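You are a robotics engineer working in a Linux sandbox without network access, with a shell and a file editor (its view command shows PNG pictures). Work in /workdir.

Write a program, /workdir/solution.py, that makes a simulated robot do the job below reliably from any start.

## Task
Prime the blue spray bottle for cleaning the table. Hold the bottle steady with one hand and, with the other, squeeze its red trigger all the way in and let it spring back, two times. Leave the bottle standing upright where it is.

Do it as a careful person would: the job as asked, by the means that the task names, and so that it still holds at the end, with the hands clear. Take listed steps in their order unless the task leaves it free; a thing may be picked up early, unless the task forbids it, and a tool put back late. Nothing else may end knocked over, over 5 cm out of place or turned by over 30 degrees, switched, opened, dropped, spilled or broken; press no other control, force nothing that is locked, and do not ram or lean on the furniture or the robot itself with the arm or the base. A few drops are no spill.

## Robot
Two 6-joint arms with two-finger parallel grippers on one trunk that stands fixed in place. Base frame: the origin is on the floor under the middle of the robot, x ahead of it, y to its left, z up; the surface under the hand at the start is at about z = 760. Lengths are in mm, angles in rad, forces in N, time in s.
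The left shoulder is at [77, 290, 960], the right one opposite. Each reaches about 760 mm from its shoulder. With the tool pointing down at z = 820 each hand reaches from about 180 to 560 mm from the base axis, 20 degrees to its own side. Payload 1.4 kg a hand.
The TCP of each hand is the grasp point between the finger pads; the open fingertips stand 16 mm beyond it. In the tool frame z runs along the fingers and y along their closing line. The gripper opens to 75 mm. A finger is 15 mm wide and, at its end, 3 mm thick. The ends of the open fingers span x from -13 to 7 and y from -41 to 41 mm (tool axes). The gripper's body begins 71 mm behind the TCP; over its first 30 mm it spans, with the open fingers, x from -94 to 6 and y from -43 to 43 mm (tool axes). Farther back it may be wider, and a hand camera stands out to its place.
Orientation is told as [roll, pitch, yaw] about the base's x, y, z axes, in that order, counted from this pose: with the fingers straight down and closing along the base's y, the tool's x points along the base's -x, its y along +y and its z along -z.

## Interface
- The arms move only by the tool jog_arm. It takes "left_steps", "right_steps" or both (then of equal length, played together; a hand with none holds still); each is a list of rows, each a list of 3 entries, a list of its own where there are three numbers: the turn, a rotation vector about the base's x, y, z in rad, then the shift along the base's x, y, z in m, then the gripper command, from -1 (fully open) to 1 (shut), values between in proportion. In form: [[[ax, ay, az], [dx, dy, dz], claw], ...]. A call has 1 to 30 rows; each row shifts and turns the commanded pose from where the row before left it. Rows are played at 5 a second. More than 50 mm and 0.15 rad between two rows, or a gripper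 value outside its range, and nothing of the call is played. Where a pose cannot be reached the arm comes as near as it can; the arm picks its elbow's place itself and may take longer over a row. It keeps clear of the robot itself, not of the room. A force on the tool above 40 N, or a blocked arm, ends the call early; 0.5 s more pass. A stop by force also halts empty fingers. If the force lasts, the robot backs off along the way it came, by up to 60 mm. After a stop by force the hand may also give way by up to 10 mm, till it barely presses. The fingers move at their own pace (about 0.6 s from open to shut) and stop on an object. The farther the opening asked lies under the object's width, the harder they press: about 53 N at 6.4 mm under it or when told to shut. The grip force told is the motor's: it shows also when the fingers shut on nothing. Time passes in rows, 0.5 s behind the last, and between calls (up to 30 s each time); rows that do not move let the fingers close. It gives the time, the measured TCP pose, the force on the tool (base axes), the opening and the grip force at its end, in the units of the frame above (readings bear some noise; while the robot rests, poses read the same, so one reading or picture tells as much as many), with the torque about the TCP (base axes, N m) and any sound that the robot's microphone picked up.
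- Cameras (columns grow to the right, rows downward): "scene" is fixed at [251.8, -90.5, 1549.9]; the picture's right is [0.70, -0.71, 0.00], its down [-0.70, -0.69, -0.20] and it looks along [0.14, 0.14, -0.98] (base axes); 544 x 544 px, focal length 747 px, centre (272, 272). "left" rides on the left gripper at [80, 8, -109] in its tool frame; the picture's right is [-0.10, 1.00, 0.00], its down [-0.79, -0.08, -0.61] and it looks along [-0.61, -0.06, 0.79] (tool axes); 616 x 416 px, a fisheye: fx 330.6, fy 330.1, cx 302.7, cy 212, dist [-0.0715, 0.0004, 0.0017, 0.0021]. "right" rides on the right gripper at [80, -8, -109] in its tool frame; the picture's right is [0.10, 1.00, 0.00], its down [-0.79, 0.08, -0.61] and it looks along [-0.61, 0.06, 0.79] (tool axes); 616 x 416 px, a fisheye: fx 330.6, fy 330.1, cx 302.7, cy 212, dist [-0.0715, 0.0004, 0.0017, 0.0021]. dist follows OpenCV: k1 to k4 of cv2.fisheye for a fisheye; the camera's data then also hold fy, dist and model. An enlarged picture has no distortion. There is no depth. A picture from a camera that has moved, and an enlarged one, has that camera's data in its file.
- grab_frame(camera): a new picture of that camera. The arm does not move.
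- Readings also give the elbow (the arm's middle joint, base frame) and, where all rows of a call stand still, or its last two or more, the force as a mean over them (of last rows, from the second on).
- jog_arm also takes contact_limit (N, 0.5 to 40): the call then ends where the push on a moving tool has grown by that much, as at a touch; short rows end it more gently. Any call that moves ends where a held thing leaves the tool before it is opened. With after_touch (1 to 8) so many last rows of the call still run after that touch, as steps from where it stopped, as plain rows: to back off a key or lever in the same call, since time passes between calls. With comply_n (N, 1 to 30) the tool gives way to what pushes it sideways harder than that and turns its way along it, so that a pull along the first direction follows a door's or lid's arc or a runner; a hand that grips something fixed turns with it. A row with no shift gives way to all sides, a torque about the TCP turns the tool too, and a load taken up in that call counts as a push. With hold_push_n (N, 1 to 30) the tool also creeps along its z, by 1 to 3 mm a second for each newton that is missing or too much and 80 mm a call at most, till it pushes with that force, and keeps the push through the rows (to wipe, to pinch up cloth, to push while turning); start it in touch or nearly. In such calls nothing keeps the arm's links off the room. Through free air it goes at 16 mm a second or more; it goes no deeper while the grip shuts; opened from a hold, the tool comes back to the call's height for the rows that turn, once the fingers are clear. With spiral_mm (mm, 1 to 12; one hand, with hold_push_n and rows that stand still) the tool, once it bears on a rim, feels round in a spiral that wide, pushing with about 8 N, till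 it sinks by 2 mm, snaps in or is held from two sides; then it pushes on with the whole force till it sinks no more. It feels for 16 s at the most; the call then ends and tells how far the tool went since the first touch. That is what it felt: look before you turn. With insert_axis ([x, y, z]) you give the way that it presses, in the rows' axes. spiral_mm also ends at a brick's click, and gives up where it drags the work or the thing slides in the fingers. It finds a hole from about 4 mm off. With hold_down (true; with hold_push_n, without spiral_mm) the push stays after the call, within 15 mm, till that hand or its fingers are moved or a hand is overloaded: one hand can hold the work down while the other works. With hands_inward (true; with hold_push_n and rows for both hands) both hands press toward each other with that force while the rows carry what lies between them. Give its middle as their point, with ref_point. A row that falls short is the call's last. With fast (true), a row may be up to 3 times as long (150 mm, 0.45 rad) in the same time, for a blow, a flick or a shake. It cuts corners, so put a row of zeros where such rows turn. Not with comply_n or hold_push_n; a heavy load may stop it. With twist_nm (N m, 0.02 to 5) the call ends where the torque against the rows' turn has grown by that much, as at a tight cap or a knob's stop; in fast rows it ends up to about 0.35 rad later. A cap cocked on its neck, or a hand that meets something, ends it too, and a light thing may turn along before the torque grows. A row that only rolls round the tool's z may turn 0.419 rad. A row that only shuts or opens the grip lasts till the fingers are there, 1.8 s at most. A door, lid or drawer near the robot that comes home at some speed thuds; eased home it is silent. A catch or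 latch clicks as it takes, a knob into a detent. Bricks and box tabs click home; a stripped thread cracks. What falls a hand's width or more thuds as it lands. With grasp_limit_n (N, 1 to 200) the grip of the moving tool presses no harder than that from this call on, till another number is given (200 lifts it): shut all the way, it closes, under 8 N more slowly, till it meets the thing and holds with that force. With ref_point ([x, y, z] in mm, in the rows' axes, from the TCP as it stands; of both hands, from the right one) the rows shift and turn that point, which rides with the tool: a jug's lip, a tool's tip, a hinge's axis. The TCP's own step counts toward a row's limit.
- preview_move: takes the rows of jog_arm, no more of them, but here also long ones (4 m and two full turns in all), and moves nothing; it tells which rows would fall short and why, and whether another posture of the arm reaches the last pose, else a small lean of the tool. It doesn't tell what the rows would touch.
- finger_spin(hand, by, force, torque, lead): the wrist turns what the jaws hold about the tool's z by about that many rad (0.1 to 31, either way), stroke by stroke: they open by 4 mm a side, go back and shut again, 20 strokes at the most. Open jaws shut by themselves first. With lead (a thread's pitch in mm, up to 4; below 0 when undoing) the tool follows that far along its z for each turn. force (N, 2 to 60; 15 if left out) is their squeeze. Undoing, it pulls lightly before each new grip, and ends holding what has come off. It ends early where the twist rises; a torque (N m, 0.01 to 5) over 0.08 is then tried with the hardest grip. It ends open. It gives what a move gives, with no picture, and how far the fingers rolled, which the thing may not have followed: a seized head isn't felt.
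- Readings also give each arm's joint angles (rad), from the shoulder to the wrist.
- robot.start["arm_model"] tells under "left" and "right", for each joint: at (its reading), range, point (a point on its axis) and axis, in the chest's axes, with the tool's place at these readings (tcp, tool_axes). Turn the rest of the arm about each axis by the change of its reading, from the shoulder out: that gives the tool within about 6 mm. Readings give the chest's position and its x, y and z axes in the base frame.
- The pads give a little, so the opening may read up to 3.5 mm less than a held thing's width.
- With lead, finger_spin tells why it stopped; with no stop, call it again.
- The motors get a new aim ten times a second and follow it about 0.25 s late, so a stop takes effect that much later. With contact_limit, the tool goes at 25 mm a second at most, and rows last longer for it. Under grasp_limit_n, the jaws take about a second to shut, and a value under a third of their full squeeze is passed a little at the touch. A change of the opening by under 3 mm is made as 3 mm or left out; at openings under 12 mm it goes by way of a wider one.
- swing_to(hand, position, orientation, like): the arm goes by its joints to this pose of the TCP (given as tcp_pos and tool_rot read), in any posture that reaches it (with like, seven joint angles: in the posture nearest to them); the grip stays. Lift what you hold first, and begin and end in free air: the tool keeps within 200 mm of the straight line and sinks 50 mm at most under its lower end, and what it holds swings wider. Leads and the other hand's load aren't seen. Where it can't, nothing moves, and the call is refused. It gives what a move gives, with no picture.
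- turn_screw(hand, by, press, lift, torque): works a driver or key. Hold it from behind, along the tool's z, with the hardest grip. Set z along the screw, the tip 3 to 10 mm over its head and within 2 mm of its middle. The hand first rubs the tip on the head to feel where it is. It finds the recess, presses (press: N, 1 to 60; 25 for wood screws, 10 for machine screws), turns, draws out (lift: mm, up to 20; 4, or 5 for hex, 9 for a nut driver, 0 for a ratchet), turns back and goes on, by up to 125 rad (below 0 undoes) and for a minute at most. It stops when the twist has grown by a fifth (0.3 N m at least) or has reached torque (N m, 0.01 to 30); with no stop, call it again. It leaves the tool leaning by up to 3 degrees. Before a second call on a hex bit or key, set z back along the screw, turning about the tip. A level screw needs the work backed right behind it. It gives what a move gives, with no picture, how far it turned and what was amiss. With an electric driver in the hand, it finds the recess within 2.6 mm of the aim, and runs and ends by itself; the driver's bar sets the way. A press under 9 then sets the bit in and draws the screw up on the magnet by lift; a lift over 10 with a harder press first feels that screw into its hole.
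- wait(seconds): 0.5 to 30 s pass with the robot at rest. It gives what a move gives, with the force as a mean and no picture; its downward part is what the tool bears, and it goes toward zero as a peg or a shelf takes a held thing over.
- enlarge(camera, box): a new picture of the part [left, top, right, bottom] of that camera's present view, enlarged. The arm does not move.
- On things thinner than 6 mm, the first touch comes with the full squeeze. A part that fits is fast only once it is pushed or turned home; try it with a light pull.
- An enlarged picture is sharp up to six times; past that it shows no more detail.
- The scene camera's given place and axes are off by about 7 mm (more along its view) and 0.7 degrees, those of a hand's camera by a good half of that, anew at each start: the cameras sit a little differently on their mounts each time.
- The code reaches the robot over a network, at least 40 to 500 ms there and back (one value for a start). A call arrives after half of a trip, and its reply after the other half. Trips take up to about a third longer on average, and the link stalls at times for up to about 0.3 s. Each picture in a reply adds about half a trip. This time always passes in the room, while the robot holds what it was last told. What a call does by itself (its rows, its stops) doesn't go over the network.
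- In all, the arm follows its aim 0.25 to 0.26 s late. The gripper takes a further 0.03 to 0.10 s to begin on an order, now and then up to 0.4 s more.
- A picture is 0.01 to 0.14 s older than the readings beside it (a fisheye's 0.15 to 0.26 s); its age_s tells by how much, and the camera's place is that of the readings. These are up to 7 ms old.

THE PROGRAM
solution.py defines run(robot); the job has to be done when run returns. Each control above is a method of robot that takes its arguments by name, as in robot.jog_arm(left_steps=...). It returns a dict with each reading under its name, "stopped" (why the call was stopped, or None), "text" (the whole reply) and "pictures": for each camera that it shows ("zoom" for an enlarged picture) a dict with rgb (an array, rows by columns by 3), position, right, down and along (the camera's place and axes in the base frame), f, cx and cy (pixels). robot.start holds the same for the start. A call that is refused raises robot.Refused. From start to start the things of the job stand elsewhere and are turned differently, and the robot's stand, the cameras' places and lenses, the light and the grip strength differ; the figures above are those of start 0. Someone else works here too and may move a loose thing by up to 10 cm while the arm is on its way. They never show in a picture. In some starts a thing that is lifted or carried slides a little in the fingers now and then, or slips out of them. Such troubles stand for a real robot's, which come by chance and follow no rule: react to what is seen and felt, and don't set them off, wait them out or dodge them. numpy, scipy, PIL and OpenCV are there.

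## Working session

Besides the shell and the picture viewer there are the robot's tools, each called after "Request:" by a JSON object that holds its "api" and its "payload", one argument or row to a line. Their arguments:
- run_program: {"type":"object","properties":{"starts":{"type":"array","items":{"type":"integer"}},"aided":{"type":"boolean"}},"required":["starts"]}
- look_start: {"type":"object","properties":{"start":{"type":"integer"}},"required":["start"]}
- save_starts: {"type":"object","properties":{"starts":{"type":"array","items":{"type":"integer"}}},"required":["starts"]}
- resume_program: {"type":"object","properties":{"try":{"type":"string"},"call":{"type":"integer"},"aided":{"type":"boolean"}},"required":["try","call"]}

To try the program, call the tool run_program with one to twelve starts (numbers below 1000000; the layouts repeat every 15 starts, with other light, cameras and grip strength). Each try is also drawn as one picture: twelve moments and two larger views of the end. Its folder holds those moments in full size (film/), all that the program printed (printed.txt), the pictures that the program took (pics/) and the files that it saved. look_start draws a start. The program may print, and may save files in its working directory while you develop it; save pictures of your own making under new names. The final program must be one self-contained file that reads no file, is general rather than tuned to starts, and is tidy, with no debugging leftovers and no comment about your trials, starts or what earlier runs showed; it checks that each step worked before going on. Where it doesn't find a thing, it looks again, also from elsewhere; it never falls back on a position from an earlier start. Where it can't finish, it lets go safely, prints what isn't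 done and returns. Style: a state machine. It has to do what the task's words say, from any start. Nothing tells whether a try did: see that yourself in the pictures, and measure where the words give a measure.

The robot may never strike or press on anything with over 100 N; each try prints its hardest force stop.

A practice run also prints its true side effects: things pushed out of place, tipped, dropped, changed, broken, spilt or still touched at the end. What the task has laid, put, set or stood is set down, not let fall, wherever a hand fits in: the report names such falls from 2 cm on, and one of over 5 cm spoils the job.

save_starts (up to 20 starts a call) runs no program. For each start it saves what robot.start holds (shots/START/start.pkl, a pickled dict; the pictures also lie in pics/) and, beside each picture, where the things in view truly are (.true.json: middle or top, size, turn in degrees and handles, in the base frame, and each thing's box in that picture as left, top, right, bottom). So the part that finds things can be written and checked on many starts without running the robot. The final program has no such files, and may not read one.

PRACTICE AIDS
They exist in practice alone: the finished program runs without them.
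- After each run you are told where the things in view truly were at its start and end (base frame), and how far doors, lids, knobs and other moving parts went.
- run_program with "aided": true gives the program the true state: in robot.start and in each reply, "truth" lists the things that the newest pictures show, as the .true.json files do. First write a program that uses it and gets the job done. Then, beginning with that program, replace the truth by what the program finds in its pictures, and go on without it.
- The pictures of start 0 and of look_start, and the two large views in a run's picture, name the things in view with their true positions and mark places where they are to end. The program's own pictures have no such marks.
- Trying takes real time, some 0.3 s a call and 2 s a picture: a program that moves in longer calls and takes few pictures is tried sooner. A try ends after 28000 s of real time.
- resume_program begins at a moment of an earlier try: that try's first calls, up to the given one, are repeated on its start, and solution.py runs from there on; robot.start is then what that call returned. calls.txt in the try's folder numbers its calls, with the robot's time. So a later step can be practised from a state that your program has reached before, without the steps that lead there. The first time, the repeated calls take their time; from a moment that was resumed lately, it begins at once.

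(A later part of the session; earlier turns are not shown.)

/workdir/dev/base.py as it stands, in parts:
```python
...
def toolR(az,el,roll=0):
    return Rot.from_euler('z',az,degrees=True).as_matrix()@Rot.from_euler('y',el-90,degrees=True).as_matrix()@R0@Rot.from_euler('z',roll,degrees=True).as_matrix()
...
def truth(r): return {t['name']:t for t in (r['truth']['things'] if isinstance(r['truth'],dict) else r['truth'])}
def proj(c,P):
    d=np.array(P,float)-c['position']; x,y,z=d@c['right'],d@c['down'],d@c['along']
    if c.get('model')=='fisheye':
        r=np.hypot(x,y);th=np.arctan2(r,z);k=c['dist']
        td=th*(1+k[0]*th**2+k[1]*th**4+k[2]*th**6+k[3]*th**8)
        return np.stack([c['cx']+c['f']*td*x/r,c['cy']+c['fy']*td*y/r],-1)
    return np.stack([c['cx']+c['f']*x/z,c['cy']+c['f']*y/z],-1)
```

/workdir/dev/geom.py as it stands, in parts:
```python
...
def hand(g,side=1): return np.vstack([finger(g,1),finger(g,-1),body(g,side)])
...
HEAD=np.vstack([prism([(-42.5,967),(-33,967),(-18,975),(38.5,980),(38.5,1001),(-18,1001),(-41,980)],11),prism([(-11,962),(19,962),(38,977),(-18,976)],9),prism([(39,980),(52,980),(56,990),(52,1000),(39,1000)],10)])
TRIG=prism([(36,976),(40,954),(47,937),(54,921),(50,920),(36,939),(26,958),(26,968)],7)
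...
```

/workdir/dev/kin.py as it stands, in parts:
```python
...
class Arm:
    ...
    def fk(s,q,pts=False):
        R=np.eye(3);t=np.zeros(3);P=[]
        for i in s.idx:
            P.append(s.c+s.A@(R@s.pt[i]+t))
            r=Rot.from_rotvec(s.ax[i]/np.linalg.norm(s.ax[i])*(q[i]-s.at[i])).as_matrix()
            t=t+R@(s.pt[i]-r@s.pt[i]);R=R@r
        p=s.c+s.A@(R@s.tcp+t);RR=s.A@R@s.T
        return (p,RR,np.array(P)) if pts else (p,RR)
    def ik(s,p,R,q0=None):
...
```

View /workdir/m0.png

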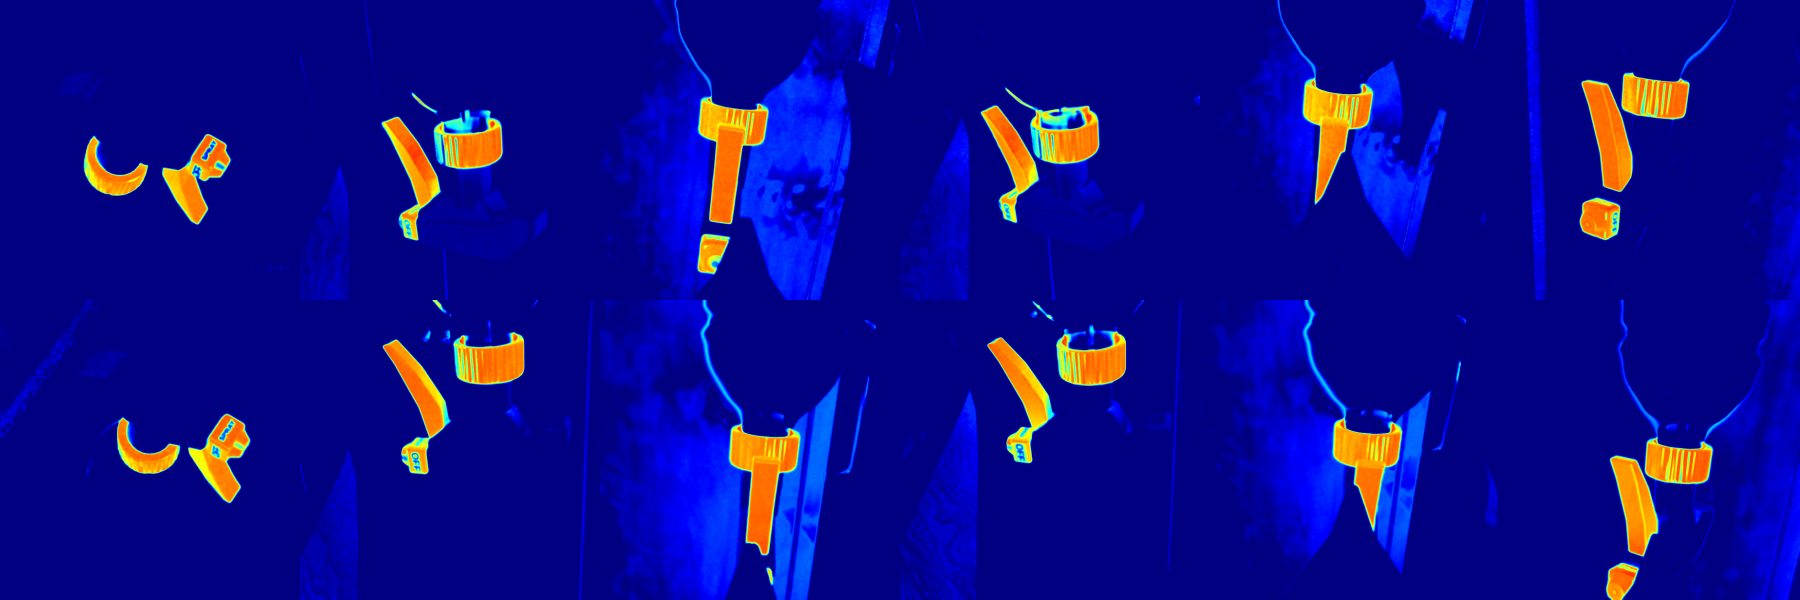

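```bash
cd /workdir/dev; cat > vis.py <<'EOF'
from base import *
import cv2
from scipy.spatial import ConvexHull
from scipy.optimize import least_squares
from scipy.ndimage import map_coordinates
PIVOT=np.array([32.,0,217])
def prism(poly,hw): return np.array([(u,s*hw,z) for u,z in poly for s in(-1,1)],float)
def lathe(prof,n=20):
    a=np.arange(n)*2*np.pi/n;k=1+(1/np.cos(np.pi/n)-1)*.66
    return np.array([(r*k*np.cos(t),r*k*np.sin(t),z) for r,z in prof for t in a])
SH=dict(cr=18,c0=162,c1=181,hw=6,f0=36,f1=40,f1z=194,f2=47.5,f3=54.5,f3z=161,b3=50,b3z=160,b2=37,b1=27,b1z=198,b0=27,n0=39,n1=51,nw=9.5,n2=55.5,nr=5,
        hh=11,lw=9,l0=202,l1=19,l2=217,nk=12)
def model(s):
    f1,f2,b1,b2=(s['f1'],s['f1z']),(s['f2'],177),(s['b1'],s['b1z']),(s['b2'],179)
    w=s['nw'];c=w-1.5
    oct=[(w,c),(c,w),(-c,w),(-w,c),(-w,-c),(-c,-w),(c,-w),(w,-c)]
    a=np.arange(8)*np.pi/4
    return [('red',lathe([(s['cr'],s['c0']),(s['cr'],s['c1'])])),
     ('trig',prism([(s['f0'],218),f1,b1,(s['b0'],218)],s['hw'])),('trig',prism([f1,f2,b2,b1],s['hw'])),('trig',prism([f2,(s['f3'],s['f3z']),(s['b3'],s['b3z']),b2],s['hw'])),
     ('red',np.array([(u,y,230+z) for u in(s['n0'],s['n1']) for y,z in oct])),
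     ('red',np.array([(u,r*np.cos(t),230+r*np.sin(t)) for u,r in((s['n1'],8),(s['n2'],s['nr'])) for t in a])),
     ('white',lathe([(s['nk'],181),(s['nk'],206)],12)),
     ('white',prism([(-20,216),(38.5,220),(38.5,241),(-18,241)],s['hh'])),('white',prism([(-42.5,207),(-33,207),(-20,216),(-18,241),(-41,220)],s['hh'])),
     ('white',prism([(-11,s['l0']),(s['l1'],s['l0']),(38,s['l2']),(38,220),(-18,216)],s['lw'])),
     ('blue',lathe([(14.5,150),(14.5,163)],12)),('blue',lathe([(14.5,155),(27,141),(33,131),(35.5,118),(35.5,90)],12))]
def swing(V,ang):
    c,s=np.cos(ang),np.sin(ang);d=V-PIVOT
    return PIVOT+np.stack([c*d[...,0]+s*d[...,2],d[...,1],-s*d[...,0]+c*d[...,2]],-1)
def posed(M,ang): return [(k,swing(V,ang) if k=='trig' else V) for k,V in M]
def first_hit(M,eye,D):
    T=[]
    for k,V in M:
        E=ConvexHull(V).equations;den=D@E[:,:3].T;t=-(E[:,:3]@eye+E[:,3])/np.where(np.abs(den)<1e-9,1e-9,den)
        a=np.where(den<0,t,-np.inf).max(1);b=np.where(den>=0,t,np.inf).min(1)
        T.append(np.where(a<b,a,np.inf))
    T=np.array(T);red=np.array([k in('red','trig') for k,_ in M])
    return red[T.argmin(0)]&np.isfinite(T.min(0))
def contour(M,ang,eye,sp=1.5):
    Mp=posed(M,ang);out=[];P=[];N=[]
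    for i,(k,V) in enumerate(Mp):
        if k not in('red','trig'): continue
        w=V.mean(0)-eye;w/=np.linalg.norm(w);a=np.cross(w,[.3,.5,.1]);a/=np.linalg.norm(a);b=np.cross(w,a)
        d=V-eye;h=ConvexHull(np.c_[d@a,d@b]/(d@w)[:,None]).vertices
        for j,l in zip(h,np.roll(h,-1)):
            n=np.cross(d[l],d[j]);L=np.linalg.norm(n)/np.linalg.norm(d[j]);n/=np.linalg.norm(n)
            m=max(1,int(round(L/sp)))
            if L<.5: continue
            for t in (np.arange(m)+.5)/m: out.append((i,j,l,t));P.append(V[j]*(1-t)+V[l]*t);N.append(n)
    P=np.array(P);N=np.array(N)
    ok=first_hit(Mp,eye,P-.5*N-eye)&~first_hit(Mp,eye,P+1.2*N-eye)&~first_hit(Mp,eye,P+.3*N-eye)
    return [o for o,k in zip(out,ok) if k]
def cpts(M,ang,C):
    Mp=posed(M,ang);off=np.cumsum([0]+[len(V) for _,V in Mp]);A=np.vstack([V for _,V in Mp]);C=np.array(C)
    i=off[C[:,0].astype(int)];t=C[:,3:]
    return A[i+C[:,1].astype(int)]*(1-t)+A[i+C[:,2].astype(int)]*t
def redmask(rgb):
    a=cv2.GaussianBlur(rgb.astype(np.float32),(0,0),1.0);R,G,B=a[...,0],a[...,1],a[...,2]
    m=((R-G-np.abs(G-B))/(R+20)>.32).astype(np.uint8)
    return cv2.morphologyEx(cv2.morphologyEx(m,cv2.MORPH_CLOSE,np.ones((5,5),np.uint8)),cv2.MORPH_OPEN,np.ones((3,3),np.uint8))
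def sdf(m):
    return cv2.GaussianBlur(np.where(m>0,.5-cv2.distanceTransform(m,cv2.DIST_L2,5),cv2.distanceTransform(1-m,cv2.DIST_L2,5)-.5),(0,0),1)
CEN=np.array([0,0,175.])
def RT(x): return Rot.from_rotvec([x[3],x[4],0]).as_matrix()@Rot.from_euler('z',x[5]).as_matrix()
def world(x,P): return (P-CEN)@RT(x).T+x[:3]
def eye_of(c,x): return (c['position']-x[:3])@RT(x)+CEN
def resid(c,x,P):
    u=proj(c,world(x,P))-.5
    return map_coordinates(c['sdf'],[u[:,1],u[:,0]],order=1,mode='nearest')*np.linalg.norm(c['position']-x[:3])/c['f']
def coarse(c,M,x):
    m=c['mask'];t=np.zeros_like(m)
    P=cpts(M,0,contour(M,0,eye_of(c,x)));u=proj(c,world(x,P))
    for k,V in M:
        if k in('red','trig'): cv2.fillConvexPoly(t,cv2.convexHull(proj(c,world(x,V)).astype(np.int32)),1)
    s=4;a=cv2.resize(m.astype(np.float32),None,fx=1/s,fy=1/s,interpolation=cv2.INTER_AREA);b=cv2.resize(t.astype(np.float32),None,fx=1/s,fy=1/s,interpolation=cv2.INTER_AREA)
    n=60;r=cv2.matchTemplate(cv2.copyMakeBorder(a,n,n,n,n,0),b,cv2.TM_CCORR);j,i=np.unravel_index(r.argmax(),r.shape)
    x=x.copy();x[:3]+=((i-n)*c['right']+(j-n)*c['down'])*s*((x[:3]-c['position'])@c['along'])/c['f'];return x
def fit(c,M,x0,sig,x=None):
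    x=coarse(c,M,x0) if x is None else x
    for sc in (3,1.5,.7,.4):
        C=contour(M,0,eye_of(c,x));P=cpts(M,0,C)
        def f(v):
            r=resid(c,v,P);return np.r_[np.sign(r)*np.sqrt(np.log1p((r/sc)**2))*.8,(v-x0)/sig]
        x=least_squares(f,x,x_scale=[1,1,1,.02,.02,.02],diff_step=None,max_nfev=25).x
    return x,C
def prep(c):
    c=dict(c);c['mask']=redmask(c['rgb']);c['sdf']=sdf(c['mask']);return c
EOF
cat > ba.py <<'EOF'
from vis import *
import json
V=[]
for d in('003_start9','006_start2','006_start4','006_start10'):
    L=pickle.load(open(f'../runs/{d}/log.pkl','rb'));b=truth(L[0])['spray bottle']['centre']
    for i,r in enumerate(L):
        if 'zoom' in r['pictures']:
            c=prep(r['pictures']['zoom']);sc=c['position'][2]>1400
            if sc and i>1 or (d=='003_start9' and i==9): continue
            V.append(dict(c=c,x0=np.array([b[0],b[1],935,0,0,-np.pi/2]),sig=np.array([8,8,8,.01,.01,.01]) if sc else np.array([20,20,20,.06,.06,.06]),n=(d,i),x=None))
s=dict(SH);keys=[k for k in s if k not in('hh','lw','l0','l1','l2','nk')]
for it in range(4):
    M=model(s)
    for v in V: v['x'],v['C']=fit(v['c'],M,v['x0'],v['sig'],v['x'])
    def f(z):
        t=dict(s);t.update(zip(keys,z[:len(keys)]));M=model(t);out=[(z[:len(keys)]-[SH[k] for k in keys])/[.03 if k=='cr' else 1.5 for k in keys]]
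        for k,v in enumerate(V):
            x=z[len(keys)+6*k:][:6];r=resid(v['c'],x,cpts(M,0,v['C']));out+=[np.sign(r)*np.sqrt(np.log1p((r/.4)**2))*.8,(x-v['x0'])/v['sig']]
        return np.concatenate(out)
    z=np.r_[[s[k] for k in keys],np.concatenate([v['x'] for v in V])]
    r=least_squares(f,z,x_scale='jac',max_nfev=8);s.update(zip(keys,r.x))
    for k,v in enumerate(V): v['x']=r.x[len(keys)+6*k:][:6]
    print(r.cost,{k:round(float(s[k]),1) for k in keys})
json.dump({k:round(float(v),1) for k,v in s.items()},open('shape.json','w'))
M=model(s);ims=[]
for v in V:
    P=cpts(M,0,v['C']);r=resid(v['c'],v['x'],P);d=v['x']-v['x0']
    print(v['n'],d[:3],np.degrees(d[3:]),len(r),'%.2f %.2f'%(np.median(np.abs(r)),np.mean(np.abs(r)<.7)))
    im=v['c']['rgb'].copy();U=proj(v['c'],world(v['x'],P))
    for u in U: cv2.circle(im,(int(u[0]),int(u[1])),1,(0,255,0),-1)
    m=U.mean(0);ims.append(cv2.getRectSubPix(im,(400,400),(m[0],m[1])))
cv2.imwrite('../m0.png',np.vstack([np.hstack(ims[k*4:k*4+4]) for k in range(2)])[...,::-1])
EOF
time python3 ba.py
```

```text
992.5140601538645 {'cr': 17.9, 'c0': 162.5, 'c1': 179.3, 'hw': 5.8, 'f0': 35.1, 'f1': 41.1, 'f1z': 195.1, 'f2': 49.3, 'f3': 56.7, 'f3z': 163.9, 'b3': 53.1, 'b3z': 162.6, 'b2': 39.2, 'b1': 28.7, 'b1z': 196.6, 'b0': 25.2, 'n0': 38.9, 'n1': 50.5, 'nw': 8.3, 'n2': 55.8, 'nr': 5.5}
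919.3469295418744 {'cr': 17.9, 'c0': 162.2, 'c1': 179.1, 'hw': 5.8, 'f0': 35.0, 'f1': 41.0, 'f1z': 195.1, 'f2': 49.3, 'f3': 56.7, 'f3z': 163.7, 'b3': 53.0, 'b3z': 162.7, 'b2': 39.2, 'b1': 28.8, 'b1z': 196.3, 'b0': 25.2, 'n0': 38.8, 'n1': 50.2, 'nw': 8.4, 'n2': 55.7, 'nr': 5.5}
908.4134838402082 {'cr': 17.9, 'c0': 162.1, 'c1': 179.0, 'hw': 5.8, 'f0': 34.9, 'f1': 41.0, 'f1z': 195.1, 'f2': 49.3, 'f3': 56.8, 'f3z': 163.6, 'b3': 53.0, 'b3z': 162.7, 'b2': 39.1, 'b1': 28.8, 'b1z': 196.2, 'b0': 25.1, 'n0': 38.7, 'n1': 50.2, 'nw': 8.4, 'n2': 55.6, 'nr': 5.5}
911.4115338829896 {'cr': 17.9, 'c0': 162.1, 'c1': 179.0, 'hw': 5.8, 'f0': 34.9, 'f1': 41.0, 'f1z': 195.1, 'f2': 49.3, 'f3': 56.8, 'f3z': 163.6, 'b3': 53.0, 'b3z': 162.7, 'b2': 39.1, 'b1': 28.8, 'b1z': 196.2, 'b0': 25.1, 'n0': 38.7, 'n1': 50.2, 'nw': 8.4, 'n2': 55.6, 'nr': 5.5}
('003_start9', 1) [-5.02  1.41  8.54] [-0.07  0.47  0.21] 144 0.09 0.97
('003_start9', 6) [-6.22  5.76 13.97] [ 4.19 -0.6   1.81] 162 0.15 0.98
('006_start2', 1) [-2.63  0.72 -3.96] [ 0.04  0.48 -0.03] 138 0.11 0.96
('006_start2', 5) [ 0.33 -2.85 12.86] [-0.1  -2.39 -0.27] 157 0.11 0.92
('006_start2', 7) [12.32  0.98  5.3 ] [ 1.    2.79 -0.3 ] 140 0.13 0.87
('006_start2', 11) [-0.09 -4.79 11.93] [-0.22 -2.53 -0.39] 156 0.15 0.94
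('006_start2', 13) [ 9.93  1.1  -0.7 ] [3.13 2.2  0.48] 146 0.45 0.52
('006_start2', 21) [ 11.12   0.77 -12.18] [-0.26  2.42  0.55] 173 0.11 1.00
('006_start4', 1) [ 9.65 -7.98 12.55] [-0.43 -0.29 -0.34] 135 0.12 0.95
('006_start4', 5) [ 14.52   6.08 -26.57] [ 2.42  2.76 -0.68] 159 0.13 0.97
('006_start4', 7) [ -5.53 -11.53  15.  ] [ 0.85 -1.33  0.94] 145 0.15 0.70
('006_start4', 11) [ 15.54   6.22 -23.36] [ 2.28  2.73 -0.65] 161 0.11 0.99
('006_start4', 13) [-6.67 44.42 25.65] [-10.95  -5.59  -6.29] 155 4.69 0.23
('006_start4', 21) [-9.34 -4.37 18.92] [ 2.23 -0.79  0.84] 168 0.13 0.84
('006_start10', 1) [13.02 -4.38 18.03] [ 0.1  -0.82 -0.16] 119 0.12 0.97
('006_start10', 5) [-12.21  -1.98  13.25] [-8.15  3.03  0.27] 150 0.08 0.99
('006_start10', 7) [4.23 3.2  4.31] [-0.42  3.6  -0.03] 134 0.14 0.73
('006_start10', 11) [-12.03  -1.72  13.09] [-8.15  3.1   0.38] 149 0.09 1.00
('006_start10', 13) [2.43 5.03 2.08] [0.73 3.31 0.34] 134 0.16 0.65
('006_start10', 21) [  1.19  -1.94 -13.66] [-0.01  3.89  0.25] 183 0.15 0.97
real	1m11.134s
user	1m13.441s
sys	0m1.517s
```

View /workdir/m0.png

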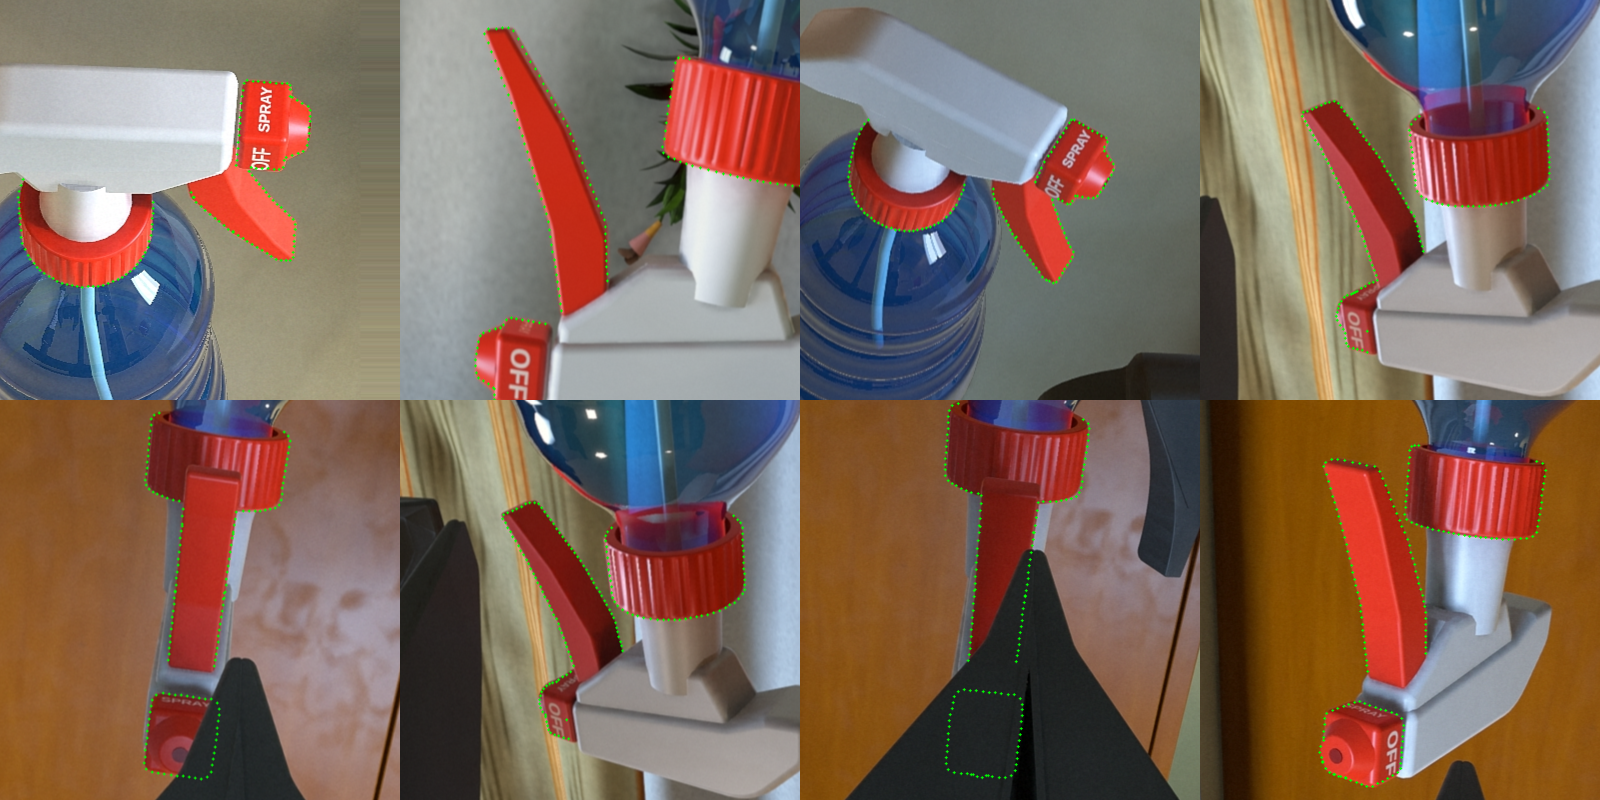

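```bash
cd /workdir/dev; cat > tab.py <<'EOF'
from geom import *
np.set_printoptions(precision=2,suppress=True,linewidth=200)
Th=cKDTree(hand(70))
def holder(az,el,short):
    R=toolR(az,el);return np.array([0,0,890.])-R[:,0]*6-R[:,2]*short,R
print('holder vs head; rows el, cols az',(0,-10,-20,-30,-40,-50,-60,-70,-80))
for short in (3,7):
  for el in (0,5,10,15,20):
    print(short,el,[int(Th.query((np.vstack([HEAD,TRIG])-p)@R)[0].min()) for p,R in[holder(az,el,short) for az in(0,-10,-20,-30,-40,-50,-60,-70,-80)]])
Pp=hand(0,-1);Tp=cKDTree(Pp)
print('pusher (fully in) vs holder at az -10,-30,-50 | vs head')
for az in (50,60,70,80,90):
  for el in (0,8,15):
    R=toolR(az,el);p=np.array([0,-33,930.])-R[:,2]*15-R[:,0]*1
    W=Pp[::2]@R.T+p
    print(az,el,[int(Th.query((W-ph)@Rh)[0].min()) for ph,Rh in[holder(a,8,6) for a in(-10,-30,-50)]],int(Tp.query((HEAD-p)@R)[0].min()),end='   ;  ')
  print()
s=pickle.load(open('../shots/0/start.pkl','rb'));L=Arm(s,'left');Ra=Arm(s,'right')
print(L.fk([1.278,-0.297,0,2.852,-0.606,2.203,0.241],True)[2].round())
B=[(290,-100),(290,50),(347,-50),(363,50),(366,0),(426,50),(400,200),(500,178),(610,0),(600,198),(700,0)]
print(B)
for el in (3,8,13):
  for da in (0,-15):
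    out=[]
    for b in B:
        az=np.degrees(np.arctan2(b[1]-300,b[0]-60))+da;p,R=holder(az,el,6)
        q,e,m=L.ik(p+[*b,0],R,[0,1,0,1,0,1.57,0]);out.append('%4d %2d %.2f'%(az,e,m))
    print('L',el,' | '.join(out))
for el in (0,8):
  for az in (60,70,80,90):
    out=[]
    for b in B:
        R=toolR(az,el);r=[Ra.ik(np.array([b[0],b[1]-d,932.]),R,[0,1,0,1,0,1.57,0]) for d in(40,130)];out.append('%3d %.2f %.2f'%(max(a[1] for a in r),r[0][2],r[1][2]))
    print('R',el,az,'|'.join(out))
EOF
python3 tab.py
```

```text
holder vs head; rows el, cols az (0, -10, -20, -30, -40, -50, -60, -70, -80)
3 0 [6, 12, 16, 11, 11, 12, 11, 11, 17]
3 5 [4, 10, 9, 5, 6, 6, 5, 10, 12]
3 10 [2, 8, 2, 1, 1, 1, 4, 6, 6]
3 15 [0, 2, 0, 0, 0, 0, 2, 0, 1]
3 20 [0, 0, 0, 0, 0, 0, 0, 0, 0]
7 0 [8, 15, 19, 14, 13, 14, 14, 14, 17]
7 5 [6, 13, 12, 7, 8, 9, 7, 10, 16]
7 10 [4, 11, 5, 3, 4, 3, 4, 10, 10]
7 15 [2, 5, 0, 0, 1, 0, 4, 4, 4]
7 20 [0, 0, 0, 0, 0, 0, 1, 0, 1]
pusher (fully in) vs holder at az -10,-30,-50 | vs head
50 0 [0, 13, 26] 18   ;  50 8 [1, 15, 28] 11   ;  50 15 [1, 16, 30] 4   ;  
60 0 [4, 17, 30] 18   ;  60 8 [5, 19, 31] 11   ;  60 15 [5, 20, 32] 3   ;  
70 0 [8, 21, 31] 18   ;  70 8 [9, 23, 32] 11   ;  70 15 [10, 23, 33] 3   ;  
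80 0 [11, 23, 33] 19   ;  80 8 [12, 24, 33] 12   ;  80 15 [13, 24, 33] 4   ;  
90 0 [13, 24, 33] 20   ;  90 8 [14, 25, 33] 13   ;  90 15 [14, 25, 33] 5   ;  
[[  60.  300.  919.]
 [  66.  281.  960.]
 [  43.  355. 1212.]
 [  97.  177. 1042.]
 [ 121.   97. 1051.]
 [ 144.   92. 1004.]]
[(290, -100), (290, 50), (347, -50), (363, 50), (366, 0), (426, 50), (400, 200), (500, 178), (610, 0), (600, 198), (700, 0)]
L 3  -60  0 0.08 |  -47 13 0.00 |  -50  0 0.06 |  -39  6 0.00 |  -44  0 0.00 |  -34  0 0.03 |  -16 11 0.00 |  -15  0 0.07 |  -28  0 0.51 |  -10  0 0.31 |  -25  0 0.78
L 3  -75  0 0.11 |  -62 10 0.00 |  -65  0 0.09 |  -54  4 0.00 |  -59  0 0.02 |  -49  0 0.06 |  -31  9 0.00 |  -30  0 0.10 |  -43  0 0.54 |  -25  0 0.33 |  -40  0 0.82
L 8  -60  0 0.29 |  -47  0 0.00 |  -50  0 0.27 |  -39  0 0.15 |  -44  0 0.22 |  -34  0 0.25 |  -16  0 0.05 |  -15  0 0.28 |  -28  0 0.68 |  -10  0 0.48 |  -25  0 0.94
L 8  -75  0 0.32 |  -62  0 0.04 |  -65  0 0.30 |  -54  0 0.19 |  -59  0 0.26 |  -49  0 0.28 |  -31  0 0.09 |  -30  0 0.31 |  -43  0 0.71 |  -25  0 0.51 |  -40  0 0.98
L 13  -60  0 0.49 |  -47  0 0.05 |  -50  0 0.48 |  -39  0 0.25 |  -44  0 0.40 |  -34  0 0.46 |  -16  0 0.10 |  -15  0 0.48 |  -28  0 0.85 |  -10  0 0.66 |  -25  0 1.03
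L 13  -75  0 0.53 |  -62  0 0.09 |  -65  0 0.51 |  -54  0 0.29 |  -59  0 0.43 |  -49  0 0.49 |  -31  0 0.14 |  -30  0 0.52 |  -43  0 0.88 |  -25  0 0.70 |  -40  0 1.00
R 0 60  20 0.00 0.00|  9 0.01 0.00|  0 0.00 0.00|  0 0.11 0.03|  0 0.07 0.02|  0 0.22 0.15|  0 0.40 0.25|  0 0.54 0.41|  0 0.59 0.54|  0 0.85 0.68|  0 0.69 0.54
R 0 70  13 0.00 0.00|  1 0.03 0.00|  0 0.04 0.03|  0 0.14 0.07|  0 0.10 0.06|  0 0.26 0.19|  0 0.42 0.28|  0 0.58 0.45|  0 0.52 0.34|  0 0.87 0.73|  0 0.49 0.34
R 0 80  34 0.00 0.00|  0 0.06 0.00|  4 0.09 0.00|  0 0.18 0.12|  0 0.15 0.12|  0 0.31 0.25|  0 0.45 0.32|  0 0.63 0.51|  0 0.32 0.15|  0 0.66 0.52|  6 0.21 0.15
R 0 90  55 0.00 0.00|  0 0.10 0.04| 23 0.12 0.00|  0 0.24 0.14|  3 0.20 0.00|  0 0.34 0.11|  0 0.51 0.37|  0 0.52 0.36|  5 0.13 0.00|  2 0.21 0.32| 28 0.20 0.04
R 8 60   1 0.00 0.14|  0 0.24 0.04|  0 0.21 0.19|  0 0.45 0.28|  0 0.35 0.25|  0 0.55 0.52|  0 0.67 0.55|  0 0.81 0.70|  0 0.75 0.57|  0 1.01 0.96|  0 0.71 0.56
R 8 70   0 0.09 0.01|  0 0.28 0.10|  0 0.30 0.23|  0 0.51 0.37|  0 0.43 0.36|  0 0.61 0.55|  0 0.70 0.60|  0 0.87 0.77|  0 0.55 0.38|  0 0.89 0.75|  0 0.52 0.37
R 8 80  19 0.20 0.00|  0 0.34 0.20|  0 0.37 0.11|  0 0.60 0.39|  0 0.51 0.23|  0 0.58 0.35|  0 0.76 0.67|  0 0.75 0.59|  0 0.36 0.21|  0 0.62 0.55| 13 0.21 0.21
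R 8 90  40 0.10 0.00|  0 0.44 0.26|  8 0.19 0.00|  0 0.45 0.21|  0 0.31 0.11|  0 0.38 0.18|  0 0.70 0.54|  0 0.55 0.39|  4 0.19 0.11|  9 0.21 0.36| 34 0.21 0.09
```

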